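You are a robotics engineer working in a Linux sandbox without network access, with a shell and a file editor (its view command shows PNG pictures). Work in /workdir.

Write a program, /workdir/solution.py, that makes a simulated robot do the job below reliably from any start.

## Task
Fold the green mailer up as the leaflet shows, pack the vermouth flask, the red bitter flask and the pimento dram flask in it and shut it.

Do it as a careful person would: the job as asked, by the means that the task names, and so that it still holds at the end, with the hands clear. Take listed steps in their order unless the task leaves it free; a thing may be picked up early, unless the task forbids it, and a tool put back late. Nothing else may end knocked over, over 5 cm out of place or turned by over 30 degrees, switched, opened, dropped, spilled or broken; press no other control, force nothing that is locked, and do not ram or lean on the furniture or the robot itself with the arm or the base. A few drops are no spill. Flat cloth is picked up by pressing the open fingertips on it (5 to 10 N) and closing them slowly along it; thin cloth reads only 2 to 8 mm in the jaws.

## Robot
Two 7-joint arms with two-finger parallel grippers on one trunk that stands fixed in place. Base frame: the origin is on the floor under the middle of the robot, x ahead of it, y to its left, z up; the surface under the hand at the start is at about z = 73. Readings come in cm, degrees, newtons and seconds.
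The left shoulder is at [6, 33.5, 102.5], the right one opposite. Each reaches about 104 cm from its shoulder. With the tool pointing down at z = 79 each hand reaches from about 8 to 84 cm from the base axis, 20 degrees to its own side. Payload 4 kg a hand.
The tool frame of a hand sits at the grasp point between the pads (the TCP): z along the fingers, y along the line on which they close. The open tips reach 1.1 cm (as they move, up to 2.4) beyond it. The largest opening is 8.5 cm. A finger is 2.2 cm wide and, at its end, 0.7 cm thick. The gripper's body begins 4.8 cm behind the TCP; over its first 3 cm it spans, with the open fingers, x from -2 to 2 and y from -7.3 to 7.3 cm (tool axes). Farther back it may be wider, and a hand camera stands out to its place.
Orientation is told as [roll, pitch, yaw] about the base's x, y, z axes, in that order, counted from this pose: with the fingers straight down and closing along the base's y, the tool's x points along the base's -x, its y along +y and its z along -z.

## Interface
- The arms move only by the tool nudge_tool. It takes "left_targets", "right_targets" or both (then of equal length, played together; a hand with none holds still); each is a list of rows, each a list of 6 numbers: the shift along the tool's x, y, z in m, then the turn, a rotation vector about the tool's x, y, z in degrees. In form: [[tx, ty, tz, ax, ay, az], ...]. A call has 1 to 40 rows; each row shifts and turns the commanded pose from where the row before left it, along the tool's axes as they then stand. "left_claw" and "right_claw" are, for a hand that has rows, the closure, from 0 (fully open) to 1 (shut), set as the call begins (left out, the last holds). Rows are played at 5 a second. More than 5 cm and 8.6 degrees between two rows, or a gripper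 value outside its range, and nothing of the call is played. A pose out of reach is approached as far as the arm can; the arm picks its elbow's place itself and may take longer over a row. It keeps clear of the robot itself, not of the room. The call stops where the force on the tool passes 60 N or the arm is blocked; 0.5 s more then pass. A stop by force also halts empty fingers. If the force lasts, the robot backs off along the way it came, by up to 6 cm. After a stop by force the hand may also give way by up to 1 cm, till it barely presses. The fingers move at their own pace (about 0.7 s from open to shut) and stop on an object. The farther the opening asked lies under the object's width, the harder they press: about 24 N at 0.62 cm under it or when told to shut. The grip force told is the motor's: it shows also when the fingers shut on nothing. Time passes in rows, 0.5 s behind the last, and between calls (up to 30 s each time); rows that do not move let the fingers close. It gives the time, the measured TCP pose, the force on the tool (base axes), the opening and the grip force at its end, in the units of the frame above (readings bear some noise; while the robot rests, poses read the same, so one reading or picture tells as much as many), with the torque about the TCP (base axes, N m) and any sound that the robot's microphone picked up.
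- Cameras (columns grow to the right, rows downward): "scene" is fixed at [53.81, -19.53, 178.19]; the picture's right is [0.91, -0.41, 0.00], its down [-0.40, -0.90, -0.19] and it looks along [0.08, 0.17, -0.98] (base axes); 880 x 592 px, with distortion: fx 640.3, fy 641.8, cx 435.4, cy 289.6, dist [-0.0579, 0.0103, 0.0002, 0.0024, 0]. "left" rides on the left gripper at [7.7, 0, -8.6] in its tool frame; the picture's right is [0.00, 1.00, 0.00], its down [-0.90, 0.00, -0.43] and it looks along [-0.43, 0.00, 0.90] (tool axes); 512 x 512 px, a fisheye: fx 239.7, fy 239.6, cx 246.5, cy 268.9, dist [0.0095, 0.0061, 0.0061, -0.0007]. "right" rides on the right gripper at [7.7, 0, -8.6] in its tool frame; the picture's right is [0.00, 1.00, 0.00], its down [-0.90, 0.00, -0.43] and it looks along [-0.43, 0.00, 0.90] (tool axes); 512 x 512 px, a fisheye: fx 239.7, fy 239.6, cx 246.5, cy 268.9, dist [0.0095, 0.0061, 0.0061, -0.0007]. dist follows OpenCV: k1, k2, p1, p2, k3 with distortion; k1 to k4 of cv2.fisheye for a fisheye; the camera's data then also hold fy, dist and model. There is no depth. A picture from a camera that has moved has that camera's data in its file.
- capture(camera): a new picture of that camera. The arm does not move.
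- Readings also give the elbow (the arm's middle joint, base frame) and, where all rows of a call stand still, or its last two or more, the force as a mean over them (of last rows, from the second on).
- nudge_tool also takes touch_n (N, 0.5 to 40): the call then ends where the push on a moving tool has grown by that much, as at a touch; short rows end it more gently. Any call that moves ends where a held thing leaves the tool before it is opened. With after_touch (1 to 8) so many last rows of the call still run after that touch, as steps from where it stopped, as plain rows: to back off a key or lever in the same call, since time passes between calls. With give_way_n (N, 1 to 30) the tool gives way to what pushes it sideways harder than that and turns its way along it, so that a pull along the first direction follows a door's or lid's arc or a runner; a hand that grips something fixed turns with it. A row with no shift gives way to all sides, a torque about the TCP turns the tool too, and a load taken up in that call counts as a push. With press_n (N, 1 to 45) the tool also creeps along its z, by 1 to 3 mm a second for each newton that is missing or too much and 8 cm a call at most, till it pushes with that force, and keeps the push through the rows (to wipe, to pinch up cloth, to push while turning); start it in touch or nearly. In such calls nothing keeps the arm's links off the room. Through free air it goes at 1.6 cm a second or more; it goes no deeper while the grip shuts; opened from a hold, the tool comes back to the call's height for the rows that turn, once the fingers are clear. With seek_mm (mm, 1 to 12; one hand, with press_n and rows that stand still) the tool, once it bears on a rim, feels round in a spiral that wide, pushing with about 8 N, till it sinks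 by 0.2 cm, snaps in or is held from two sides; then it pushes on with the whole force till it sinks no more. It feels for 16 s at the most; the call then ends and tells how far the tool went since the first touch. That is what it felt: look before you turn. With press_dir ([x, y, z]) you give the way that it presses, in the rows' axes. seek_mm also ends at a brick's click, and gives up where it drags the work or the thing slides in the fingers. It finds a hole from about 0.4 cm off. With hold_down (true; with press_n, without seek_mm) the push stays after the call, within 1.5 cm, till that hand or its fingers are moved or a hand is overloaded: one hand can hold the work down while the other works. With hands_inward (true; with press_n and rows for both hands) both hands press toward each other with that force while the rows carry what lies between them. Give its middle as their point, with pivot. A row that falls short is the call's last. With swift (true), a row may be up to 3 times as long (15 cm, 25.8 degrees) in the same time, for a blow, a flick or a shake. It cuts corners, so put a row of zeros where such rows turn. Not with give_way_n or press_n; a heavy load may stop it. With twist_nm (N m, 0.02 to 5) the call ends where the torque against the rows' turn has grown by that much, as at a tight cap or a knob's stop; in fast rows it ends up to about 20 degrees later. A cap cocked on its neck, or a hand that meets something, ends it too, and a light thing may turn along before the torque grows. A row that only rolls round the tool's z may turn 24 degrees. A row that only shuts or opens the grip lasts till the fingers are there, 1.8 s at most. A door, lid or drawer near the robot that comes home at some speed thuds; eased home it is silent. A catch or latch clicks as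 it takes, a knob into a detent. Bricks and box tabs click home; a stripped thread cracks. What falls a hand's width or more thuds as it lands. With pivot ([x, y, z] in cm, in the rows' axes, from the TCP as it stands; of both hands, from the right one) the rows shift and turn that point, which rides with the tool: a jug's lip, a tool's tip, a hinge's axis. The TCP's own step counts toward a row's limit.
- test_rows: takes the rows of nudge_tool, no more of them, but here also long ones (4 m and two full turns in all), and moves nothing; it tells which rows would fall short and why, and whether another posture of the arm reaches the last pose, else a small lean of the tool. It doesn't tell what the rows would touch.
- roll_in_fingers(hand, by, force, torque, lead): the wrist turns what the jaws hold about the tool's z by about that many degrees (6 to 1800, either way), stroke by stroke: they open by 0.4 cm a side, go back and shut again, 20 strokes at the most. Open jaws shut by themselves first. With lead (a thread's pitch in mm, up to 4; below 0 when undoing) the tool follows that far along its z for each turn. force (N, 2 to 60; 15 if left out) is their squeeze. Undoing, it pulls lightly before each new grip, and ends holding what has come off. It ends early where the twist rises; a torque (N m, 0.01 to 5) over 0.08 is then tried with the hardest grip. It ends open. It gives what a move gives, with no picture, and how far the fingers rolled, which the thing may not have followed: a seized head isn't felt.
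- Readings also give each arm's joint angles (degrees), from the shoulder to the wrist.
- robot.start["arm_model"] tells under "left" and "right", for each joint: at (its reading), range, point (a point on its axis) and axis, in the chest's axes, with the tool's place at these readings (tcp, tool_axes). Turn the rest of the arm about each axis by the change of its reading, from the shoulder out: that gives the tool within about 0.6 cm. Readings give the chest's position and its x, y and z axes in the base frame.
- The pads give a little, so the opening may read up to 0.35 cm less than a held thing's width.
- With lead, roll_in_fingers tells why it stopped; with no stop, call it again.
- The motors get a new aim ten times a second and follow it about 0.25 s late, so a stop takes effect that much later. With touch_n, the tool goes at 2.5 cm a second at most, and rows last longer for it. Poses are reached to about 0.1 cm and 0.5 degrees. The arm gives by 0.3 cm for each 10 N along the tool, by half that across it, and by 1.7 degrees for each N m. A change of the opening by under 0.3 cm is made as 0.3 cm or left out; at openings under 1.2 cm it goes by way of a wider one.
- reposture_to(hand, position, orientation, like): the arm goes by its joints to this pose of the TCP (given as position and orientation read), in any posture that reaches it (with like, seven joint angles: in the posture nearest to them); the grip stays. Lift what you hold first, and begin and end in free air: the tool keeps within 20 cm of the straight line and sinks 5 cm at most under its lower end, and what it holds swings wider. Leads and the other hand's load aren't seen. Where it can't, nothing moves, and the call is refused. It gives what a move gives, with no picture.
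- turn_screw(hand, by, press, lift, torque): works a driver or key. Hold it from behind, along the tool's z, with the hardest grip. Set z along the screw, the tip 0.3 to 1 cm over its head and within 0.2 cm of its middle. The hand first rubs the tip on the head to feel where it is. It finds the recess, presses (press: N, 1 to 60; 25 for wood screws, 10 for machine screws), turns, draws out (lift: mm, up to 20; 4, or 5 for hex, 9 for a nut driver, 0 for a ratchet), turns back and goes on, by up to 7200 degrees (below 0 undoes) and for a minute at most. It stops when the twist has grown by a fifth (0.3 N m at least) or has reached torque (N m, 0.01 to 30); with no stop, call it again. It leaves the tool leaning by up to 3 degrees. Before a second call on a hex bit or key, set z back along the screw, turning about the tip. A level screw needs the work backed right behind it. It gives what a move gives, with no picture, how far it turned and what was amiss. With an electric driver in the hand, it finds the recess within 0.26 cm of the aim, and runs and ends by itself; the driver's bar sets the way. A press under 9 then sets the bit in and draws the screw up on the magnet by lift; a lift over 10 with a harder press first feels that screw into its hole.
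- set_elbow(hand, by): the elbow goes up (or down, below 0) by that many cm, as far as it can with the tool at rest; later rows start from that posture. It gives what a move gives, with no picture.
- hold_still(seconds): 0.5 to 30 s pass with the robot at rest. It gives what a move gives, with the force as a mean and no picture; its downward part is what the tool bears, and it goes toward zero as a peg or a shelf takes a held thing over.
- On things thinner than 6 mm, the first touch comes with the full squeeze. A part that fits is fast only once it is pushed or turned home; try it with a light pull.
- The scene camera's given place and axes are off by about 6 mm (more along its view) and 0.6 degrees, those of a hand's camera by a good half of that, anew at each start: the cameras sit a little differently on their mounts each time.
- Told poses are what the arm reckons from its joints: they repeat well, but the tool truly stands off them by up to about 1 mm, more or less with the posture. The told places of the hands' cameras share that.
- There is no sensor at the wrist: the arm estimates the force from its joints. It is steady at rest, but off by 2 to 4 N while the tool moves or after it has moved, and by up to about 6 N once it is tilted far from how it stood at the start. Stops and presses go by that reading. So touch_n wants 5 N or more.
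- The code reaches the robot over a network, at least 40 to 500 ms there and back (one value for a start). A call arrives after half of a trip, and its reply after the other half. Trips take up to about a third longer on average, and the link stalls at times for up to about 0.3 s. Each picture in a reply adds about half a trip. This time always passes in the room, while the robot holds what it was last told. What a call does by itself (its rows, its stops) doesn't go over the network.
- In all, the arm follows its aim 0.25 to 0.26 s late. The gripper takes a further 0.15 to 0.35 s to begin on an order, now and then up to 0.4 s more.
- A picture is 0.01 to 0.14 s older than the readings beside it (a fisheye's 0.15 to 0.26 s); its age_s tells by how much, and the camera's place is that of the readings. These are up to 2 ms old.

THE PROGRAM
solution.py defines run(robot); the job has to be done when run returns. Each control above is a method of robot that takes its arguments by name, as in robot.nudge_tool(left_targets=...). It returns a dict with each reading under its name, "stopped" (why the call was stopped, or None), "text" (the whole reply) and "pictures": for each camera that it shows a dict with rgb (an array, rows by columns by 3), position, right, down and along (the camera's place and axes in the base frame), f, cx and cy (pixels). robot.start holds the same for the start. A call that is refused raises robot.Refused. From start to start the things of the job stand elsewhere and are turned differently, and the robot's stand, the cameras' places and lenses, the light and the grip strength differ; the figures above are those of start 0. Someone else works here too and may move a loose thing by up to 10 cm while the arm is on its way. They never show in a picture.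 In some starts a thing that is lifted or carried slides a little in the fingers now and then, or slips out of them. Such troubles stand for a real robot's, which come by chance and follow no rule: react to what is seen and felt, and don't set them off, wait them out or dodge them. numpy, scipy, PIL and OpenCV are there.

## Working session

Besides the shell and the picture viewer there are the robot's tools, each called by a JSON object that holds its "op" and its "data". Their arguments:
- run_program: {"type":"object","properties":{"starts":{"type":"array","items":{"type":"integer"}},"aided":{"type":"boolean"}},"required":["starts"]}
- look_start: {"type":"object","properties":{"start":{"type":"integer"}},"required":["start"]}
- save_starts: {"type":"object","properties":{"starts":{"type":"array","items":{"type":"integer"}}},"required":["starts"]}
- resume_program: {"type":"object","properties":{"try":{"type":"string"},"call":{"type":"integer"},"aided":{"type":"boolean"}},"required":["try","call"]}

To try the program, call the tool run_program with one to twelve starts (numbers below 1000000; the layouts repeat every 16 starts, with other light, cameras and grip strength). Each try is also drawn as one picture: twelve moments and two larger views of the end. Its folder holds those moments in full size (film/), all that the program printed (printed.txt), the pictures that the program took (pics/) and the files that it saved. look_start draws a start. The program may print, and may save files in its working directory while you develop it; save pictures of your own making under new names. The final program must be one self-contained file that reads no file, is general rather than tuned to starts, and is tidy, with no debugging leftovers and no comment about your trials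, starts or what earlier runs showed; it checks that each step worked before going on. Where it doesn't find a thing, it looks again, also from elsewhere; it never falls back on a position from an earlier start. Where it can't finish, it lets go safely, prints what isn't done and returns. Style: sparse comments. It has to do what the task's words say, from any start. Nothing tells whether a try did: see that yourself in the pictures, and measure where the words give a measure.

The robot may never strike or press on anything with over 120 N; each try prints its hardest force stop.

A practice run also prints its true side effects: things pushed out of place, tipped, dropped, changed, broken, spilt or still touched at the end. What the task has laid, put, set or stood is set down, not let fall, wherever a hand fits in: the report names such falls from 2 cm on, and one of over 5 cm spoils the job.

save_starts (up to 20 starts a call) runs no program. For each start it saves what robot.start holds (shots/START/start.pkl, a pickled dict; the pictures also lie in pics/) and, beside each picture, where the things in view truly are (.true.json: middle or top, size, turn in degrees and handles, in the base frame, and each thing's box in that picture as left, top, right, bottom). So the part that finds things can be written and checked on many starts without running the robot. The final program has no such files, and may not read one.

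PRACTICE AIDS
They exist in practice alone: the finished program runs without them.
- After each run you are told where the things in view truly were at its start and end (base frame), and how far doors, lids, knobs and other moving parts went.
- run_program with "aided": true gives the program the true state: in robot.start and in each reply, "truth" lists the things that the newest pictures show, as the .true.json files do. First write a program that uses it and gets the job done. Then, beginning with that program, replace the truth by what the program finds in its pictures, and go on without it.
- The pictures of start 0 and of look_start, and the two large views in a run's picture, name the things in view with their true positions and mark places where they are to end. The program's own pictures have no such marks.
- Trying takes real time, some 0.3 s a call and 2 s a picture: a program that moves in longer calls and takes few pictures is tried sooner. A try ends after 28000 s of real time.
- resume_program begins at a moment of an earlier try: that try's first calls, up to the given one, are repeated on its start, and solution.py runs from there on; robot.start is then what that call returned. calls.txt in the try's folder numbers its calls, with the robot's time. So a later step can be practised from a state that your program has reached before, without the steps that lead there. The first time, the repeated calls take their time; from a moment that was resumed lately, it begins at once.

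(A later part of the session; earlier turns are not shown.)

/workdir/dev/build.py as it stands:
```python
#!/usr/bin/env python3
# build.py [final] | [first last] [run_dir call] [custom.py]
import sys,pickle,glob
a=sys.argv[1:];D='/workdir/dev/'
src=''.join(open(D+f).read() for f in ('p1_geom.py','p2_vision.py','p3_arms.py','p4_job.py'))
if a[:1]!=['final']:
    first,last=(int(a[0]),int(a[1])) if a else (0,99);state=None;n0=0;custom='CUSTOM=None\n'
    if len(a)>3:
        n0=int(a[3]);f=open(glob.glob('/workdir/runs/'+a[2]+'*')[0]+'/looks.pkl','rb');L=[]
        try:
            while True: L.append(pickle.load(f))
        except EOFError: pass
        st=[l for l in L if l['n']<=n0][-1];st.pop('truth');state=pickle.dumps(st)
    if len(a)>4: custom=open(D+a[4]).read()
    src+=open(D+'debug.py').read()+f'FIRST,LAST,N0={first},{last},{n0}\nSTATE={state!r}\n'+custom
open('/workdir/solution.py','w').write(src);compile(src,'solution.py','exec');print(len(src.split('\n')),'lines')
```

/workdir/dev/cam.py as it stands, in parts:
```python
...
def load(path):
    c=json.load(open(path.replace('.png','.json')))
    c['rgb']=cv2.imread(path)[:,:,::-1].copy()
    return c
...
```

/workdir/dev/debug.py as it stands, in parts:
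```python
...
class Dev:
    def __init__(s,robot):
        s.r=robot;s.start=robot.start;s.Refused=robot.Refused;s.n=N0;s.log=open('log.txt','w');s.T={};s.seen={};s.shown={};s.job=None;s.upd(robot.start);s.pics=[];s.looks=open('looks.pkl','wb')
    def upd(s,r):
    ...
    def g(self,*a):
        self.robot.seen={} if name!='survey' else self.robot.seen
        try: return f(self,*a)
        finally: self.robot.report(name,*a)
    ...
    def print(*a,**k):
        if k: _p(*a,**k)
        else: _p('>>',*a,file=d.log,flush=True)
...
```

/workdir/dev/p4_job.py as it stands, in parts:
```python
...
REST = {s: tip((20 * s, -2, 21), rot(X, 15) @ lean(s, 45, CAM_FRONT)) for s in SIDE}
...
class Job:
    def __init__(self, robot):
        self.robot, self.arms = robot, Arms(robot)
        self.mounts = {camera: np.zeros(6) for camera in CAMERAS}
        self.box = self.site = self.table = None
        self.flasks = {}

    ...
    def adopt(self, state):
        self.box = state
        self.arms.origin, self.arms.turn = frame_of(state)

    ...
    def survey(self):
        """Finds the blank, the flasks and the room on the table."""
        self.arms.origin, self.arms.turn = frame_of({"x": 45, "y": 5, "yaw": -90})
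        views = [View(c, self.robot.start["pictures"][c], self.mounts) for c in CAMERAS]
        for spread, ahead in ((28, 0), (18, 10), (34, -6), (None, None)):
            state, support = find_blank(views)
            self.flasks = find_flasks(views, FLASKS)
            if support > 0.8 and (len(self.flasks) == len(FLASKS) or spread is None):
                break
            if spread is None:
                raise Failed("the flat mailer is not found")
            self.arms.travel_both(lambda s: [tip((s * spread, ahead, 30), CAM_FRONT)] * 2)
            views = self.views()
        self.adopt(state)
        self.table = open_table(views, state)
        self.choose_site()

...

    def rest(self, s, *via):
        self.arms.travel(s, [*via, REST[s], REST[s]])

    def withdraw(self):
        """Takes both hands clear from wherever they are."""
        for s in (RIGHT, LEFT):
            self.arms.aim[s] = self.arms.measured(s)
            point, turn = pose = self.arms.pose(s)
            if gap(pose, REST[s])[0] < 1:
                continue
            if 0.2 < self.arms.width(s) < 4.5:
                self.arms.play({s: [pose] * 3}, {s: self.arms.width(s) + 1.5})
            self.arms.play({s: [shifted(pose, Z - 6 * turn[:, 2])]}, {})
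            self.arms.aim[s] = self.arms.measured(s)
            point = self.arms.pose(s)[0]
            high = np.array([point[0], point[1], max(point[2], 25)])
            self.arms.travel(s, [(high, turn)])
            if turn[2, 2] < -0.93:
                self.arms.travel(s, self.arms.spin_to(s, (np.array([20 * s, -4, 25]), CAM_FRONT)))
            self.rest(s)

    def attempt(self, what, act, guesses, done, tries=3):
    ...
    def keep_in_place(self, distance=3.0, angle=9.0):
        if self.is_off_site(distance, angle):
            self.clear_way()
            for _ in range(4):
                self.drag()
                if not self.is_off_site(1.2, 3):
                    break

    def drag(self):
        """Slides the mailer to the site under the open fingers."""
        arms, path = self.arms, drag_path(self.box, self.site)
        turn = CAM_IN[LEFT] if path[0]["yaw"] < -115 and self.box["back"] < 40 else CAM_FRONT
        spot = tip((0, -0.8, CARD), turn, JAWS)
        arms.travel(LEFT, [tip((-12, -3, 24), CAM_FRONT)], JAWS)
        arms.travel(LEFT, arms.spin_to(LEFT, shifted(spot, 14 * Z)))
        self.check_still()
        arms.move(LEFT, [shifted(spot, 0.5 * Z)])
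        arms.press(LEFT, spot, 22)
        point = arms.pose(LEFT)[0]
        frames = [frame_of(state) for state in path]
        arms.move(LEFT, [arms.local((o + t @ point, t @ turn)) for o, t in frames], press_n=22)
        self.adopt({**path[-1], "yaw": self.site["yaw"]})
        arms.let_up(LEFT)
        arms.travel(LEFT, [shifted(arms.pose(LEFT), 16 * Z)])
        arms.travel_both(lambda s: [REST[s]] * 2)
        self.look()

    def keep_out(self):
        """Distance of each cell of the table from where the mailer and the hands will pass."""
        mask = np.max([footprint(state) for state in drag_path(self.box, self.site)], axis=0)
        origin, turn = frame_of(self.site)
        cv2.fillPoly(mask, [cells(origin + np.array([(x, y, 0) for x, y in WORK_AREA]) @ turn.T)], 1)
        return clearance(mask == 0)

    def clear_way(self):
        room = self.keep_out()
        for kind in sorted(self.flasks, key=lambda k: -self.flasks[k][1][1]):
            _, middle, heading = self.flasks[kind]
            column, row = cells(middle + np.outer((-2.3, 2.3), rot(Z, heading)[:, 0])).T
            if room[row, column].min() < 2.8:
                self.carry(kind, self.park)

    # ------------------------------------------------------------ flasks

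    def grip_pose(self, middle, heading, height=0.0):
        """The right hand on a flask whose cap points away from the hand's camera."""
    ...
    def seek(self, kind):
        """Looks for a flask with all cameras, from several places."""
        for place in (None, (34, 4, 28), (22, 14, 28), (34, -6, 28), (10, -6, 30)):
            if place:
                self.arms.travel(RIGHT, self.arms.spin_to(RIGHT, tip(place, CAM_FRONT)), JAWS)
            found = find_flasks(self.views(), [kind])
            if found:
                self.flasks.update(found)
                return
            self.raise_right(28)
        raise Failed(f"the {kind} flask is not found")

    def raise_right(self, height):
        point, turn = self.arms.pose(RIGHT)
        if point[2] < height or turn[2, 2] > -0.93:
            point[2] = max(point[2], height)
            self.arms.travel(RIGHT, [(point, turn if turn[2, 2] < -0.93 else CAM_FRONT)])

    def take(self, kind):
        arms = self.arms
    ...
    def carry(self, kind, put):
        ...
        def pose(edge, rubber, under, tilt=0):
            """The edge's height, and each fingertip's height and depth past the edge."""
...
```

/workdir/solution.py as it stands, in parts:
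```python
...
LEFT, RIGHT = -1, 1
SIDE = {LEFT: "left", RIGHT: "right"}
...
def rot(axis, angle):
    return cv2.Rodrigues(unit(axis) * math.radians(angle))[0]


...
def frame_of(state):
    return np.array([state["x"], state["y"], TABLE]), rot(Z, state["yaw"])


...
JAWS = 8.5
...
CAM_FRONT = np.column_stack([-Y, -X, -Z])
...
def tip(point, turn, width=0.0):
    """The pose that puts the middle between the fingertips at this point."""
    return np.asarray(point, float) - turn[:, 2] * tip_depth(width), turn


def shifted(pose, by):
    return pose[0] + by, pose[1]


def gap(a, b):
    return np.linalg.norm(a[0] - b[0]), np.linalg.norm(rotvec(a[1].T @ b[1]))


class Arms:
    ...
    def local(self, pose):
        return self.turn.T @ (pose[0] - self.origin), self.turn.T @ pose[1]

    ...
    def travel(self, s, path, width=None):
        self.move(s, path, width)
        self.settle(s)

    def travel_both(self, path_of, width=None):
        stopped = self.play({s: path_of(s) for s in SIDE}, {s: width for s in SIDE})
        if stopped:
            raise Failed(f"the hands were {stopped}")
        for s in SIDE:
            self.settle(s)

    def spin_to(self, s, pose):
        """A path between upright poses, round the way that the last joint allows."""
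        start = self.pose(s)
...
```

{"op": "run_program", "data": {"starts": [0,1,4,5], "aided": true}}

```text
start 0: the program ran to its end; ended at 15 s after 8 calls; force stops 0; side effects: none; picture: runs/031_start0/film.png
truly, at the start (base frame, cm): green mailer middle [53.8, 22.7, 73.1], turned -71.0 degrees; vermouth flask middle [59.7, -15.2, 74.1], turned 76.0 degrees; green mailer inside top [54.1, 22.8, 73.3], turned -71.0 degrees; red bitter flask middle [53.7, -26.9, 74.1], turned 41.0 degrees; pimento dram flask middle [73.1, -22.5, 74.1], turned 26.0 degrees; green mailer front wall middle [45.6, 19.9, 73.1], turned to 0.0 degrees (shut 90.0, open 0.0); green mailer left front ear middle [41.8, 31.4, 73.1], turned to -0.0 degrees (shut 90.0, open 0.0); green mailer back wall middle [62.0, 25.5, 73.1], turned to -0.0 degrees (shut 90.0, open 0.0); green mailer left outer wall middle [49.7, 34.6, 73.1], turned to -0.0 degrees (shut 90.0, open 0.0); green mailer right front ear middle [49.6, 8.5, 73.1], turned to -0.0 degrees (shut 90.0, open 0.0); green mailer right outer wall middle [57.8, 10.8, 73.1], turned to -0.0 degrees (shut 90.0, open 0.0); green mailer left wall top middle [48.7, 37.5, 73.1], turned to 0.0 degrees (shut 90.0, open 0.0); green mailer right wall top middle [58.8, 7.8, 73.1], turned to 0.0 degrees (shut 90.0, open 0.0); green mailer right inner wall middle [59.8, 5.0, 73.1], turned to 0.0 degrees (shut 90.0, open 0.0); green mailer left back ear middle [57.9, 36.9, 73.1], turned to 0.0 degrees (shut 90.0, open 0.0); green mailer right back ear middle [65.7, 14.0, 73.1], turned to 0.0 degrees (shut 90.0, open 0.0)
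truly, at the end (base frame, cm): green mailer middle [53.8, 22.7, 73.1], turned -71.0 degrees; vermouth flask middle [59.7, -15.2, 74.1], turned 76.0 degrees; green mailer inside top [54.1, 22.8, 73.3], turned -71.0 degrees; red bitter flask middle [53.7, -26.9, 74.1], turned 41.0 degrees; pimento dram flask middle [73.1, -22.5, 74.1], turned 26.0 degrees; green mailer right inner wall middle [59.8, 5.0, 73.1], turned to 0.0 degrees (shut 90.0, open 0.0); green mailer left inner wall middle [47.7, 40.4, 73.1], turned to 0.0 degrees (shut 90.0, open 0.0); green mailer right wall top middle [58.8, 7.8, 73.1], turned to 0.0 degrees (shut 90.0, open 0.0); green mailer left wall top middle [48.7, 37.5, 73.1], turned to 0.0 degrees (shut 90.0, open 0.0); green mailer left outer wall middle [49.7, 34.6, 73.1], turned to -0.0 degrees (shut 90.0, open 0.0); green mailer right outer wall middle [57.8, 10.8, 73.1], turned to -0.0 degrees (shut 90.0, open 0.0); green mailer right front ear middle [49.6, 8.5, 73.1], turned to -0.0 degrees (shut 90.0, open 0.0); green mailer left front ear middle [41.8, 31.4, 73.1], turned to -0.0 degrees (shut 90.0, open 0.0); green mailer left back ear middle [57.9, 36.9, 73.1], turned to 0.0 degrees (shut 90.0, open 0.0); green mailer right back ear middle [65.7, 14.0, 73.1], turned to 0.0 degrees (shut 90.0, open 0.0); green mailer front wall middle [45.6, 19.9, 73.1], turned to 0.0 degrees (shut 90.0, open 0.0)
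truly, parts that move: green mailer front wall turns from 90 (shut) to 0 (open) degrees: 0 at the start, 0 to 0 on the way, 0 at the end; green mailer left front ear turns from 90 (shut) to 0 (open) degrees: -0 at the start, -0 to -0 on the way, -0 at the end; green mailer back wall turns from 90 (shut) to 0 (open) degrees: -0 at the start, -0 to -0 on the way, -0 at the end; green mailer left outer wall turns from 90 (shut) to 0 (open) degrees: -0 at the start, -0 to -0 on the way, -0 at the end; green mailer right front ear turns from 90 (shut) to 0 (open) degrees: -0 at the start, -0 to -0 on the way, -0 at the end; green mailer right outer wall turns from 90 (shut) to 0 (open) degrees: -0 at the start, -0 to -0 on the way, -0 at the end; green mailer left wall top turns from 90 (shut) to 0 (open) degrees: 0 at the start, 0 to 0 on the way, 0 at the end; green mailer right wall top turns from 90 (shut) to 0 (open) degrees: 0 at the start, 0 to 0 on the way, 0 at the end

start 1: the program ran to its end; ended at 15 s after 8 calls; force stops 0; side effects: none; picture: runs/031_start1/film.png
truly, at the start (base frame, cm): green mailer middle [42.6, 16.0, 73.1], turned -94.0 degrees; vermouth flask middle [31.9, -9.3, 74.1], turned 152.0 degrees; green mailer inside top [43.0, 16.0, 73.3], turned -94.0 degrees; red bitter flask middle [57.6, -3.6, 74.1], turned 110.0 degrees; pimento dram flask middle [56.7, -16.8, 74.1], turned 165.0 degrees; green mailer right inner wall middle [41.4, -2.7, 73.1], turned to 0.0 degrees (shut 90.0, open 0.0); green mailer right wall top middle [41.6, 0.4, 73.1], turned to 0.0 degrees (shut 90.0, open 0.0); green mailer right back ear middle [50.3, 3.4, 73.1], turned to 0.0 degrees (shut 90.0, open 0.0); green mailer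 right lid wing middle [59.1, 4.2, 73.1], turned to 0.0 degrees (shut 90.0, open 0.0); green mailer right outer wall middle [41.8, 3.5, 73.1], turned to -0.0 degrees (shut 90.0, open 0.0); green mailer left outer wall middle [43.4, 28.6, 73.1], turned to -0.0 degrees (shut 90.0, open 0.0); green mailer left wall top middle [43.5, 31.7, 73.1], turned to 0.0 degrees (shut 90.0, open 0.0); green mailer left back ear middle [51.8, 27.6, 73.1], turned to 0.0 degrees (shut 90.0, open 0.0); green mailer left inner wall middle [43.7, 34.7, 73.1], turned to 0.0 degrees (shut 90.0, open 0.0); green mailer left front ear middle [34.8, 28.6, 73.1], turned to -0.0 degrees (shut 90.0, open 0.0); green mailer back wall middle [51.2, 15.5, 73.1], turned to -0.0 degrees (shut 90.0, open 0.0)
truly, at the end (base frame, cm): green mailer middle [42.6, 16.0, 73.1], turned -94.0 degrees; vermouth flask middle [31.9, -9.3, 74.1], turned 152.0 degrees; green mailer inside top [43.0, 16.0, 73.3], turned -94.0 degrees; red bitter flask middle [57.6, -3.6, 74.1], turned 110.0 degrees; pimento dram flask middle [56.7, -16.8, 74.1], turned 165.0 degrees; green mailer right inner wall middle [41.4, -2.7, 73.1], turned to 0.0 degrees (shut 90.0, open 0.0); green mailer left inner wall middle [43.7, 34.7, 73.1], turned to 0.0 degrees (shut 90.0, open 0.0); green mailer left wall top middle [43.5, 31.7, 73.1], turned to 0.0 degrees (shut 90.0, open 0.0); green mailer right wall top middle [41.6, 0.4, 73.1], turned to 0.0 degrees (shut 90.0, open 0.0); green mailer left outer wall middle [43.4, 28.6, 73.1], turned to -0.0 degrees (shut 90.0, open 0.0); green mailer right outer wall middle [41.8, 3.5, 73.1], turned to -0.0 degrees (shut 90.0, open 0.0); green mailer left front ear middle [34.8, 28.6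, 73.1], turned to -0.0 degrees (shut 90.0, open 0.0); green mailer right front ear middle [33.3, 4.5, 73.1], turned to -0.0 degrees (shut 90.0, open 0.0); green mailer left back ear middle [51.8, 27.6, 73.1], turned to 0.0 degrees (shut 90.0, open 0.0); green mailer right back ear middle [50.3, 3.4, 73.1], turned to 0.0 degrees (shut 90.0, open 0.0); green mailer front wall middle [34.0, 16.6, 73.1], turned to 0.0 degrees (shut 90.0, open 0.0)
truly, parts that move: green mailer right inner wall turns from 90 (shut) to 0 (open) degrees: 0 at the start, 0 to 0 on the way, 0 at the end; green mailer right wall top turns from 90 (shut) to 0 (open) degrees: 0 at the start, 0 to 0 on the way, 0 at the end; green mailer right back ear turns from 90 (shut) to 0 (open) degrees: 0 at the start, 0 to 0 on the way, 0 at the end; green mailer right lid wing turns from 90 (shut) to 0 (open) degrees: 0 at the start, 0 to 0 on the way, 0 at the end; green mailer right outer wall turns from 90 (shut) to 0 (open) degrees: -0 at the start, -0 to -0 on the way, -0 at the end; green mailer left outer wall turns from 90 (shut) to 0 (open) degrees: -0 at the start, -0 to -0 on the way, -0 at the end; green mailer left wall top turns from 90 (shut) to 0 (open) degrees: 0 at the start, 0 to 0 on the way, 0 at the end; green mailer left back ear turns from 90 (shut) to 0 (open) degrees: 0 at the start, 0 to 0 on the way, 0 at the end

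start 4: the program ran to its end; ended at 9 s after 3 calls; force stops 0; side effects: none; picture: runs/031_start4/film.png
truly, at the start (base frame, cm): green mailer middle [45.1, 28.2, 73.2], turned 21.0 degrees; vermouth flask middle [47.0, -16.5, 74.1], turned 95.0 degrees; green mailer inside top [45.0, 28.6, 73.3], turned 21.0 degrees; red bitter flask middle [35.9, -0.2, 74.1], turned -81.0 degrees; pimento dram flask middle [52.6, -2.8, 74.1], turned -92.0 degrees; green mailer right back ear middle [53.4, 40.5, 73.2], turned to -0.0 degrees (shut 90.0, open 0.0); green mailer right lid wing middle [49.0, 48.2, 73.1], turned to 0.0 degrees (shut 90.0, open 0.0); green mailer right wall top middle [59.8, 33.8, 73.2], turned to -0.0 degrees (shut 90.0, open 0.0); green mailer right outer wall middle [56.9, 32.7, 73.2], turned to 0.0 degrees (shut 90.0, open 0.0); green mailer right inner wall middle [62.6, 34.9, 73.2], turned to 0.0 degrees (shut 90.0, open 0.0); green mailer back wall middle [42.1, 36.3, 73.2], turned to -0.1 degrees (shut 90.0, open 0.0); green mailer lid middle [39.0, 44.2, 73.1], turned to 0.0 degrees (shut 90.0, open 0.0); green mailer right front ear middle [59.5, 24.6, 73.2], turned to -0.0 degrees (shut 90.0, open 0.0); leaflet middle [78.6, 26.6, 86.3], turned -93.0 degrees; green mailer left front ear middle [36.9, 15.9, 73.2], turned to -0.0 degrees (shut 90.0, open 0.0); green mailer tuck flap middle [36.1, 51.8, 73.2], turned to -0.0 degrees (shut 90.0, open 0.0)
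truly, at the end (base frame, cm): green mailer middle [45.1, 28.2, 73.2], turned 21.0 degrees; vermouth flask middle [47.0, -16.5, 74.1], turned 95.0 degrees; green mailer inside top [45.0, 28.6, 73.3], turned 21.0 degrees; red bitter flask middle [35.9, -0.2, 74.1], turned -81.0 degrees; pimento dram flask middle [52.6, -2.8, 74.1], turned -92.0 degrees; green mailer right back ear middle [53.4, 40.5, 73.2], turned to -0.0 degrees (shut 90.0, open 0.0); green mailer right lid wing middle [49.0, 48.2, 73.1], turned to 0.0 degrees (shut 90.0, open 0.0); green mailer right wall top middle [59.8, 33.8, 73.2], turned to -0.0 degrees (shut 90.0, open 0.0); green mailer right outer wall middle [56.9, 32.7, 73.2], turned to 0.0 degrees (shut 90.0, open 0.0); green mailer right inner wall middle [62.6, 34.9, 73.2], turned to 0.0 degrees (shut 90.0, open 0.0); green mailer front wall middle [48.2, 20.2, 73.2], turned to -0.0 degrees (shut 90.0, open 0.0); green mailer right front ear middle [59.5, 24.6, 73.2], turned to -0.0 degrees (shut 90.0, open 0.0); green mailer back wall middle [42.1, 36.3, 73.2], turned to -0.1 degrees (shut 90.0, open 0.0); green mailer lid middle [39.0, 44.2, 73.1], turned to 0.0 degrees (shut 90.0, open 0.0); leaflet middle [78.6, 26.6, 86.3], turned -93.0 degrees; green mailer left front ear middle [36.9, 15.9, 73.2], turned to -0.0 degrees (shut 90.0, open 0.0)
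truly, parts that move: green mailer right back ear turns from 90 (shut) to 0 (open) degrees: -0 at the start, -0 to -0 on the way, -0 at the end; green mailer right lid wing turns from 90 (shut) to 0 (open) degrees: 0 at the start, 0 to 0 on the way, 0 at the end; green mailer right wall top turns from 90 (shut) to 0 (open) degrees: -0 at the start, -0 to -0 on the way, -0 at the end; green mailer right outer wall turns from 90 (shut) to 0 (open) degrees: 0 at the start, 0 to 0 on the way, 0 at the end; green mailer right inner wall turns from 90 (shut) to 0 (open) degrees: 0 at the start, 0 to 0 on the way, 0 at the end; green mailer back wall turns from 90 (shut) to 0 (open) degrees: -0.1 at the start, -0.1 to -0.1 on the way, -0.1 at the end; green mailer lid turns from 90 (shut) to 0 (open) degrees: 0 at the start, 0 to 0 on the way, 0 at the end; green mailer right front ear turns from 90 (shut) to 0 (open) degrees: -0 at the start, -0 to -0 on the way, -0 at the end

start 5: the program ran to its end; ended at 31 s after 9 calls; force stops 0; side effects: none; picture: runs/031_start5/film.png
truly, at the start (base frame, cm): green mailer middle [31.8, 4.0, 73.2], turned -91.0 degrees; vermouth flask middle [27.8, -17.6, 74.4], turned 39.0 degrees; green mailer inside top [32.2, 3.9, 73.3], turned -91.0 degrees; red bitter flask middle [41.3, -31.2, 74.1], turned 80.0 degrees; pimento dram flask middle [47.4, -20.8, 74.1], turned 16.0 degrees; green mailer lid middle [48.9, 3.7, 73.2], turned to 0.0 degrees (shut 90.0, open 0.0); green mailer left lid wing middle [49.2, 14.4, 73.2], turned to 0.0 degrees (shut 90.0, open 0.0); green mailer back wall middle [40.5, 3.8, 73.2], turned to -0.0 degrees (shut 90.0, open 0.0); green mailer left back ear middle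 [40.5, 15.9, 73.2], turned to 0.0 degrees (shut 90.0, open 0.0); green mailer tuck flap middle [57.1, 3.5, 73.1], turned to 0.0 degrees (shut 90.0, open 0.0); green mailer right lid wing middle [48.9, -7.0, 73.2], turned to 0.0 degrees (shut 90.0, open 0.0); green mailer left outer wall middle [32.0, 16.6, 73.2], turned to -0.0 degrees (shut 90.0, open 0.0); green mailer right inner wall middle [31.5, -14.8, 73.2], turned to -0.0 degrees (shut 90.0, open 0.0); green mailer left wall top middle [32.0, 19.6, 73.2], turned to -0.0 degrees (shut 90.0, open 0.0); green mailer right back ear middle [40.1, -8.3, 73.2], turned to -0.0 degrees (shut 90.0, open 0.0); green mailer left inner wall middle [32.1, 22.7, 73.2], turned to -0.0 degrees (shut 90.0, open 0.0)
truly, at the end (base frame, cm): green mailer middle [31.8, 4.0, 73.2], turned -91.0 degrees; vermouth flask middle [27.8, -17.6, 74.4], turned 39.0 degrees; green mailer inside top [32.2, 3.9, 73.3], turned -91.0 degrees; red bitter flask middle [41.3, -31.2, 74.1], turned 80.0 degrees; pimento dram flask middle [47.4, -20.8, 74.1], turned 16.0 degrees; green mailer left inner wall middle [32.1, 22.7, 73.2], turned to -0.0 degrees (shut 90.0, open 0.0); green mailer right inner wall middle [31.5, -14.8, 73.2], turned to -0.0 degrees (shut 90.0, open 0.0); green mailer left wall top middle [32.0, 19.6, 73.2], turned to -0.0 degrees (shut 90.0, open 0.0); green mailer right wall top middle [31.5, -11.7, 73.2], turned to -0.0 degrees (shut 90.0, open 0.0); green mailer left outer wall middle [32.0, 16.6, 73.2], turned to -0.0 degrees (shut 90.0, open 0.0); green mailer right outer wall middle [31.6, -8.6, 73.2], turned to 0.0 degrees (shut 90.0, open 0.0); green mailer left front ear middle [23.5, 16.2, 73.1], turned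 to -0.0 degrees (shut 90.0, open 0.0); green mailer right front ear middle [23.1, -8.0, 73.1], turned to -0.0 degrees (shut 90.0, open 0.0); green mailer left back ear middle [40.5, 15.9, 73.2], turned to 0.0 degrees (shut 90.0, open 0.0); green mailer right back ear middle [40.1, -8.3, 73.2], turned to -0.0 degrees (shut 90.0, open 0.0); green mailer front wall middle [23.2, 4.1, 73.1], turned to 0.0 degrees (shut 90.0, open 0.0)
truly, parts that move: green mailer lid turns from 90 (shut) to 0 (open) degrees: 0 at the start, 0 to 0 on the way, 0 at the end; green mailer left lid wing turns from 90 (shut) to 0 (open) degrees: 0 at the start, 0 to 0 on the way, 0 at the end; green mailer back wall turns from 90 (shut) to 0 (open) degrees: -0 at the start, -0 to -0 on the way, -0 at the end; green mailer left back ear turns from 90 (shut) to 0 (open) degrees: 0 at the start, 0 to 0 on the way, 0 at the end; green mailer tuck flap turns from 90 (shut) to 0 (open) degrees: 0 at the start, 0 to 0 on the way, 0 at the end; green mailer right lid wing turns from 90 (shut) to 0 (open) degrees: 0 at the start, 0 to 0 on the way, 0 at the end; green mailer left outer wall turns from 90 (shut) to 0 (open) degrees: -0 at the start, -0 to -0 on the way, -0 at the end; green mailer right inner wall turns from 90 (shut) to 0 (open) degrees: -0 at the start, -0 to -0 on the way, -0 at the end
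```

```bash
cd /workdir; cat > dev/show.sh <<'E'
#!/bin/bash
# usage: show.sh RUN [grep -E pattern] [tail n]
cd /workdir
for d in runs/$1*; do echo "--- $d"; grep -E "${2:-.}" $d/log.txt | tail -${3:-400} | cut -c1-${W:-190}; done
E
chmod +x dev/show.sh; dev/show.sh 031; cat runs/031_start0/printed.txt | tail
```

```text
--- runs/031_start0
==== step 0 from call 0
==== FAILED TypeError('must be real number, not function') ceback (most recent call last):
  File "solution.py", line 1331, in run
    d.P('==== step',i,'from call',d.n);step()
                                       ~~~~^^
  File "solution.py", line 1198, in prepare
    self.survey()
    ~~~~~~~~~~~^^
  File "solution.py", line 1317, in g
    finally: self.robot.report(name,*a)
             ~~~~~~~~~~~~~~~~~^^^^^^^^^
  File "solution.py", line 1305, in report
    j=s.job;m=s.seen.get('green mailer');o='## %s n=%d t=%.0f sup %.2f'%(tag,s.n,getattr(s,'time',0),getattr(j,'support',0))
                                           ~~~~~~~~~~~~~~~~~~~~~~~~~~~~^~~~~~~~~~~~~~~~~~~~~~~~~~~~~~~~~~~~~~~~~~~~~~~~~~~~~
TypeError: must be real number, not function
1 withdraw:670 r 36.9,-14.8,34.8 f-1,0,0 w8.5 | box(53.8,22.7,73.1 y-71 t0) V(59.7,-15.2,74.1 y76 t0) R(53.7,-26.9,74.1 y41 t0) P(73.1,-22.5,74.1 y26 t0) 
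2 withdraw:674 r 36.8,-14.8,34.7 f-2,0,0 w8.5 |  
3 withdraw:676 r 19.9,-4.0,25.0 f1,-0,1 w8.5 |  
4 withdraw:677 r 21.6,-2.5,22.6 f-0,-1,1 w8.5 |  
5 withdraw:670 l -0.4,-4.0,39.5 f1,1,-0 w8.5 |  
6 withdraw:674 l -0.4,-4.0,39.5 f1,1,0 w8.5 |  
7 withdraw:676 l -20.1,-4.0,25.0 f-1,0,1 w8.5 |  
8 withdraw:677 l -21.8,-2.4,22.7 f-1,-1,-2 w8.5 |  
--- runs/031_start1
==== step 0 from call 0
==== FAILED TypeError('must be real number, not function') ceback (most recent call last):
  File "solution.py", line 1331, in run
    d.P('==== step',i,'from call',d.n);step()
                                       ~~~~^^
  File "solution.py", line 1198, in prepare
    self.survey()
    ~~~~~~~~~~~^^
  File "solution.py", line 1317, in g
    finally: self.robot.report(name,*a)
             ~~~~~~~~~~~~~~~~~^^^^^^^^^
  File "solution.py", line 1305, in report
    j=s.job;m=s.seen.get('green mailer');o='## %s n=%d t=%.0f sup %.2f'%(tag,s.n,getattr(s,'time',0),getattr(j,'support',0))
                                           ~~~~~~~~~~~~~~~~~~~~~~~~~~~~^~~~~~~~~~~~~~~~~~~~~~~~~~~~~~~~~~~~~~~~~~~~~~~~~~~~~
TypeError: must be real number, not function
1 withdraw:670 r 31.5,11.5,31.0 f-0,-0,0 w8.5 | box(42.6,16.0,73.1 y-94 t0) V(31.9,-9.3,74.1 y152 t0) R(57.6,-3.6,74.1 y110 t0) P(56.7,-16.8,74.1 y165 t0) 
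2 withdraw:674 r 31.5,11.5,31.0 f-0,0,0 w8.5 |  
3 withdraw:676 r 20.0,-4.0,24.9 f-0,0,0 w8.5 |  
4 withdraw:677 r 21.7,-2.4,22.6 f-1,1,0 w8.5 |  
5 withdraw:670 l -13.0,3.1,39.9 f-1,-1,0 w8.5 |  
6 withdraw:674 l -13.0,3.1,40.0 f-1,0,2 w8.5 |  
7 withdraw:676 l -19.9,-4.0,25.0 f-1,3,-1 w8.5 |  
8 withdraw:677 l -21.7,-2.5,22.7 f-2,0,-0 w8.5 |  
--- runs/031_start4
==== step 0 from call 0
==== FAILED TypeError('must be real number, not function') ceback (most recent call last):
  File "solution.py", line 1331, in run
    d.P('==== step',i,'from call',d.n);step()
                                       ~~~~^^
  File "solution.py", line 1198, in prepare
    self.survey()
    ~~~~~~~~~~~^^
  File "solution.py", line 1317, in g
    finally: self.robot.report(name,*a)
             ~~~~~~~~~~~~~~~~~^^^^^^^^^
  File "solution.py", line 1305, in report
    j=s.job;m=s.seen.get('green mailer');o='## %s n=%d t=%.0f sup %.2f'%(tag,s.n,getattr(s,'time',0),getattr(j,'support',0))
                                           ~~~~~~~~~~~~~~~~~~~~~~~~~~~~^~~~~~~~~~~~~~~~~~~~~~~~~~~~~~~~~~~~~~~~~~~~~~~~~~~~~
TypeError: must be real number, not function
1 withdraw:670 r -11.6,-31.1,33.9 f1,1,-1 w8.5 | box(45.1,28.2,73.2 y21 t0) V(47.0,-16.5,74.1 y95 t0) R(35.9,-0.2,74.1 y-81 t0) P(52.6,-2.8,74.1 y-92 t0) 
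2 withdraw:674 r -11.6,-31.1,33.9 f0,1,-0 w8.5 |  
3 withdraw:676 r 3.3,-18.4,29.6 f1,1,0 w8.5 |   right hand out of reach, approached as far as the arm can: row 16 (row 16: joint 4 at its end (1 is at the shoulder); short by 0.6 cm and 3.0 
Failed('the right hand fell short')
--- runs/031_start5
==== step 0 from call 0
==== FAILED TypeError('must be real number, not function') ceback (most recent call last):
  File "solution.py", line 1331, in run
    d.P('==== step',i,'from call',d.n);step()
                                       ~~~~^^
  File "solution.py", line 1198, in prepare
    self.survey()
    ~~~~~~~~~~~^^
  File "solution.py", line 1317, in g
    finally: self.robot.report(name,*a)
             ~~~~~~~~~~~~~~~~~^^^^^^^^^
  File "solution.py", line 1305, in report
    j=s.job;m=s.seen.get('green mailer');o='## %s n=%d t=%.0f sup %.2f'%(tag,s.n,getattr(s,'time',0),getattr(j,'support',0))
                                           ~~~~~~~~~~~~~~~~~~~~~~~~~~~~^~~~~~~~~~~~~~~~~~~~~~~~~~~~~~~~~~~~~~~~~~~~~~~~~~~~~
TypeError: must be real number, not function
1 withdraw:670 r 38.5,21.1,30.9 f1,0,-1 w8.5 | box(31.8,4.0,73.2 y-91 t0) V(27.8,-17.6,74.4 y39 t4) R(41.3,-31.2,74.1 y80 t0) P(47.4,-20.8,74.1 y16 t0) 
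2 withdraw:674 r 38.5,21.1,30.8 f1,0,-0 w8.5 |  
3 withdraw:676 r 22.1,-1.2,25.7 f1,-1,1 w8.5 |  
4 withdraw:676 r 20.0,-4.1,25.0 f-1,2,2 w8.5 |  
5 withdraw:677 r 21.8,-2.2,23.0 f-1,-2,-0 w8.5 |  
6 withdraw:670 l -4.9,13.3,40.7 f2,2,1 w8.5 |  
7 withdraw:674 l -4.9,13.3,40.6 f2,2,1 w8.5 |  
8 withdraw:676 l -20.1,-4.0,25.0 f2,1,2 w8.5 |  
9 withdraw:677 l -21.7,-2.4,22.6 f2,1,-1 w8.5 |  
```

```bash
cd /workdir/dev; python3 - <<'E'
import re
s=open('debug.py').read()
s=s.replace("s.r=robot;s.start","s.time=0;s.r=robot;s.start").replace("getattr(s,'time',0)","s.time")
open('debug.py','w').write(s)
s=open('p4_job.py').read()
s=s.replace('''    def rest(self, s, *via):
        self.arms.travel(s, [*via, REST[s], REST[s]])
''','''    def at_site(self, pose):
        """A pose told as if the mailer stood at its site."""
        origin, turn = frame_of(self.site)
        return self.arms.local((origin + turn @ pose[0], turn @ pose[1]))

    def rest(self, s, *via):
        self.arms.travel(s, [*via, self.at_site(REST[s]), self.at_site(REST[s])])

    def rest_upright(self, s):
        """To rest from any upright pose in free air."""
        self.arms.travel(s, self.arms.spin_to(s, self.at_site(tip((20 * s, -4, 22), CAM_FRONT))))
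        self.rest(s)
''')
s=s.replace('''            if gap(pose, REST[s])[0] < 1:''','''            if gap(pose, self.at_site(REST[s]))[0] < 1:''')
s=s.replace('''            if turn[2, 2] < -0.93:
                self.arms.travel(s, self.arms.spin_to(s, (np.array([20 * s, -4, 25]), CAM_FRONT)))
            self.rest(s)
''','''            (self.rest_upright if turn[2, 2] < -0.93 else self.rest)(s)
''')
s=s.replace('''        arms.travel(LEFT, [tip((-12, -3, 24), CAM_FRONT)], JAWS)
''','''        self.stand_up(LEFT, 20)
''')
s=s.replace("arms.travel(LEFT, arms.spin_to(LEFT, shifted(spot, 14 * Z)))","arms.travel(LEFT, arms.spin_to(LEFT, shifted(spot, 14 * Z)), JAWS)")
s=s.replace('''        arms.travel(LEFT, [shifted(arms.pose(LEFT), 16 * Z)])
        arms.travel_both(lambda s: [REST[s]] * 2)
''','''        arms.travel(LEFT, [shifted(arms.pose(LEFT), 16 * Z)])
        self.rest_upright(LEFT)
''')
s=s.replace('''    def raise_right(self, height):
        point, turn = self.arms.pose(RIGHT)
        if point[2] < height or turn[2, 2] > -0.93:
            point[2] = max(point[2], height)
            self.arms.travel(RIGHT, [(point, turn if turn[2, 2] < -0.93 else CAM_FRONT)])

''','')
s=s.replace('''    def rest_upright(self, s):''','''    def stand_up(self, s, height):
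        point, turn = self.arms.pose(s)
        upright = turn[2, 2] < -0.93
        if point[2] < height or not upright:
            point[2] = max(point[2], height)
            self.arms.travel(s, [(point, turn if upright else self.at_site(tip(point, CAM_FRONT))[1])])

    def rest_upright(self, s):''')
s=s.replace("self.raise_right(","self.stand_up(RIGHT, ")
s=s.replace('''                self.arms.travel(RIGHT, self.arms.spin_to(RIGHT, tip(place, CAM_FRONT)), JAWS)''','''                self.arms.travel(RIGHT, self.arms.spin_to(RIGHT, self.at_site(tip(place, CAM_FRONT))), JAWS)''')
s=s.replace('''        self.clear_way()
        self.stand_up(RIGHT, 20)
        self.arms.travel(RIGHT, self.arms.spin_to(RIGHT, self.arms.local(
            (frame_of(self.site)[0] + (0, -28, 24), rot(Z, -90) @ CAM_FRONT))))
        self.keep_in_place(1.2, 3)
''','''        for s in SIDE:
            self.rest_upright(s)
        self.clear_way()
        self.keep_in_place(1.2, 3)
''')
s=s.replace('''                self.carry(kind, self.park)
''','''                self.carry(kind, self.park)
        if gap(self.arms.pose(RIGHT), self.at_site(REST[RIGHT]))[0] > 1:
            self.stand_up(RIGHT, 20)
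            self.rest_upright(RIGHT)
''')
s=s.replace("self.box = self.site = self.table = None","self.box = self.table = None\n        self.site = {\"x\": 45, \"y\": 10, \"yaw\": -90}")
s=s.replace('''frame_of({"x": 45, "y": 5, "yaw": -90})''','''frame_of(self.site)''')
open('p4_job.py','w').write(s)
E
cat > mock.py <<'E'
# plumbing check without the simulator
import sys,pickle,numpy as np,os
from scipy.spatial.transform import Rotation as Ro
os.chdir('/tmp');G={};exec(open('/workdir/solution.py').read(),G)
class R:
    class Refused(Exception): pass
    def __init__(s,k):
        s.start=pickle.load(open(f'/workdir/shots/{k}/start.pkl','rb'));s.r=dict(s.start);s.r.update(stopped=None,text='');s.rows=0;s.calls=0
    def nudge_tool(s,**k):
        r=s.r=dict(s.r);s.calls+=1
        for h in('left','right'):
            if h+'_targets' not in k: continue
            T=Ro.from_euler('xyz',r[h+'_orientation'],degrees=True).as_matrix()@np.diag([-1,1,-1.]);p=np.array(r[h+'_position'],float)
            assert 1<=len(k[h+'_targets'])<=40
            for row in k[h+'_targets']:
                assert np.linalg.norm(row[:3])<=.05 and np.linalg.norm(row[3:])<=8.6,row
                p=p+T@row[:3]*100;T=T@Ro.from_rotvec(row[3:],degrees=True).as_matrix()
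            r[h+'_position']=list(p);r[h+'_orientation']=list(Ro.from_matrix(T@np.diag([-1,1,-1.])).as_euler('xyz',degrees=True))
            if h+'_claw' in k: assert 0<=k[h+'_claw']<=1; r[h+'_gripper_width']=8.5*(1-k[h+'_claw'])
        s.rows+=len(k[h+'_targets'] if h+'_targets' in k else k['left_targets']);r['time']=s.rows/5+s.calls*.8
        return r
    def hold_still(s,seconds): s.rows+=5*seconds;return s.r
    def capture(s,camera): return {**s.r,'pictures':s.start['pictures']}
J=G['Job']
def look(self,*g):
    if g: self.adopt({**self.box,**g[0]})
    return 0
J.look=look;J.calibrate=lambda s:None;J.check_held=lambda s:None
exec(open('/workdir/dev/mock_extra.py').read())
r=R(int(sys.argv[1]));G['run'](r);print(r.calls,'calls',r.r.get('time'))
E
touch mock_extra.py; ./build.py 0 99; python3 mock.py 4; grep -A12 -E "FAILED|END" /tmp/log.txt | cut -c1-200; grep ">>" /tmp/log.txt | head
```

```text
1353 lines
298 calls 709.8
==== END at 332
>> {}
>> in hand 0.13 [-5.38 -4.38  0.  ]
>> {}
>> in hand 0.53 [0.   5.88 0.  ]
>> {}
>> in hand 0.13 [ 5.25 -0.75  0.  ]
>> {}
```

```bash
cd /workdir/dev; ./build.py 0 4
```

```text
1353 lines
```

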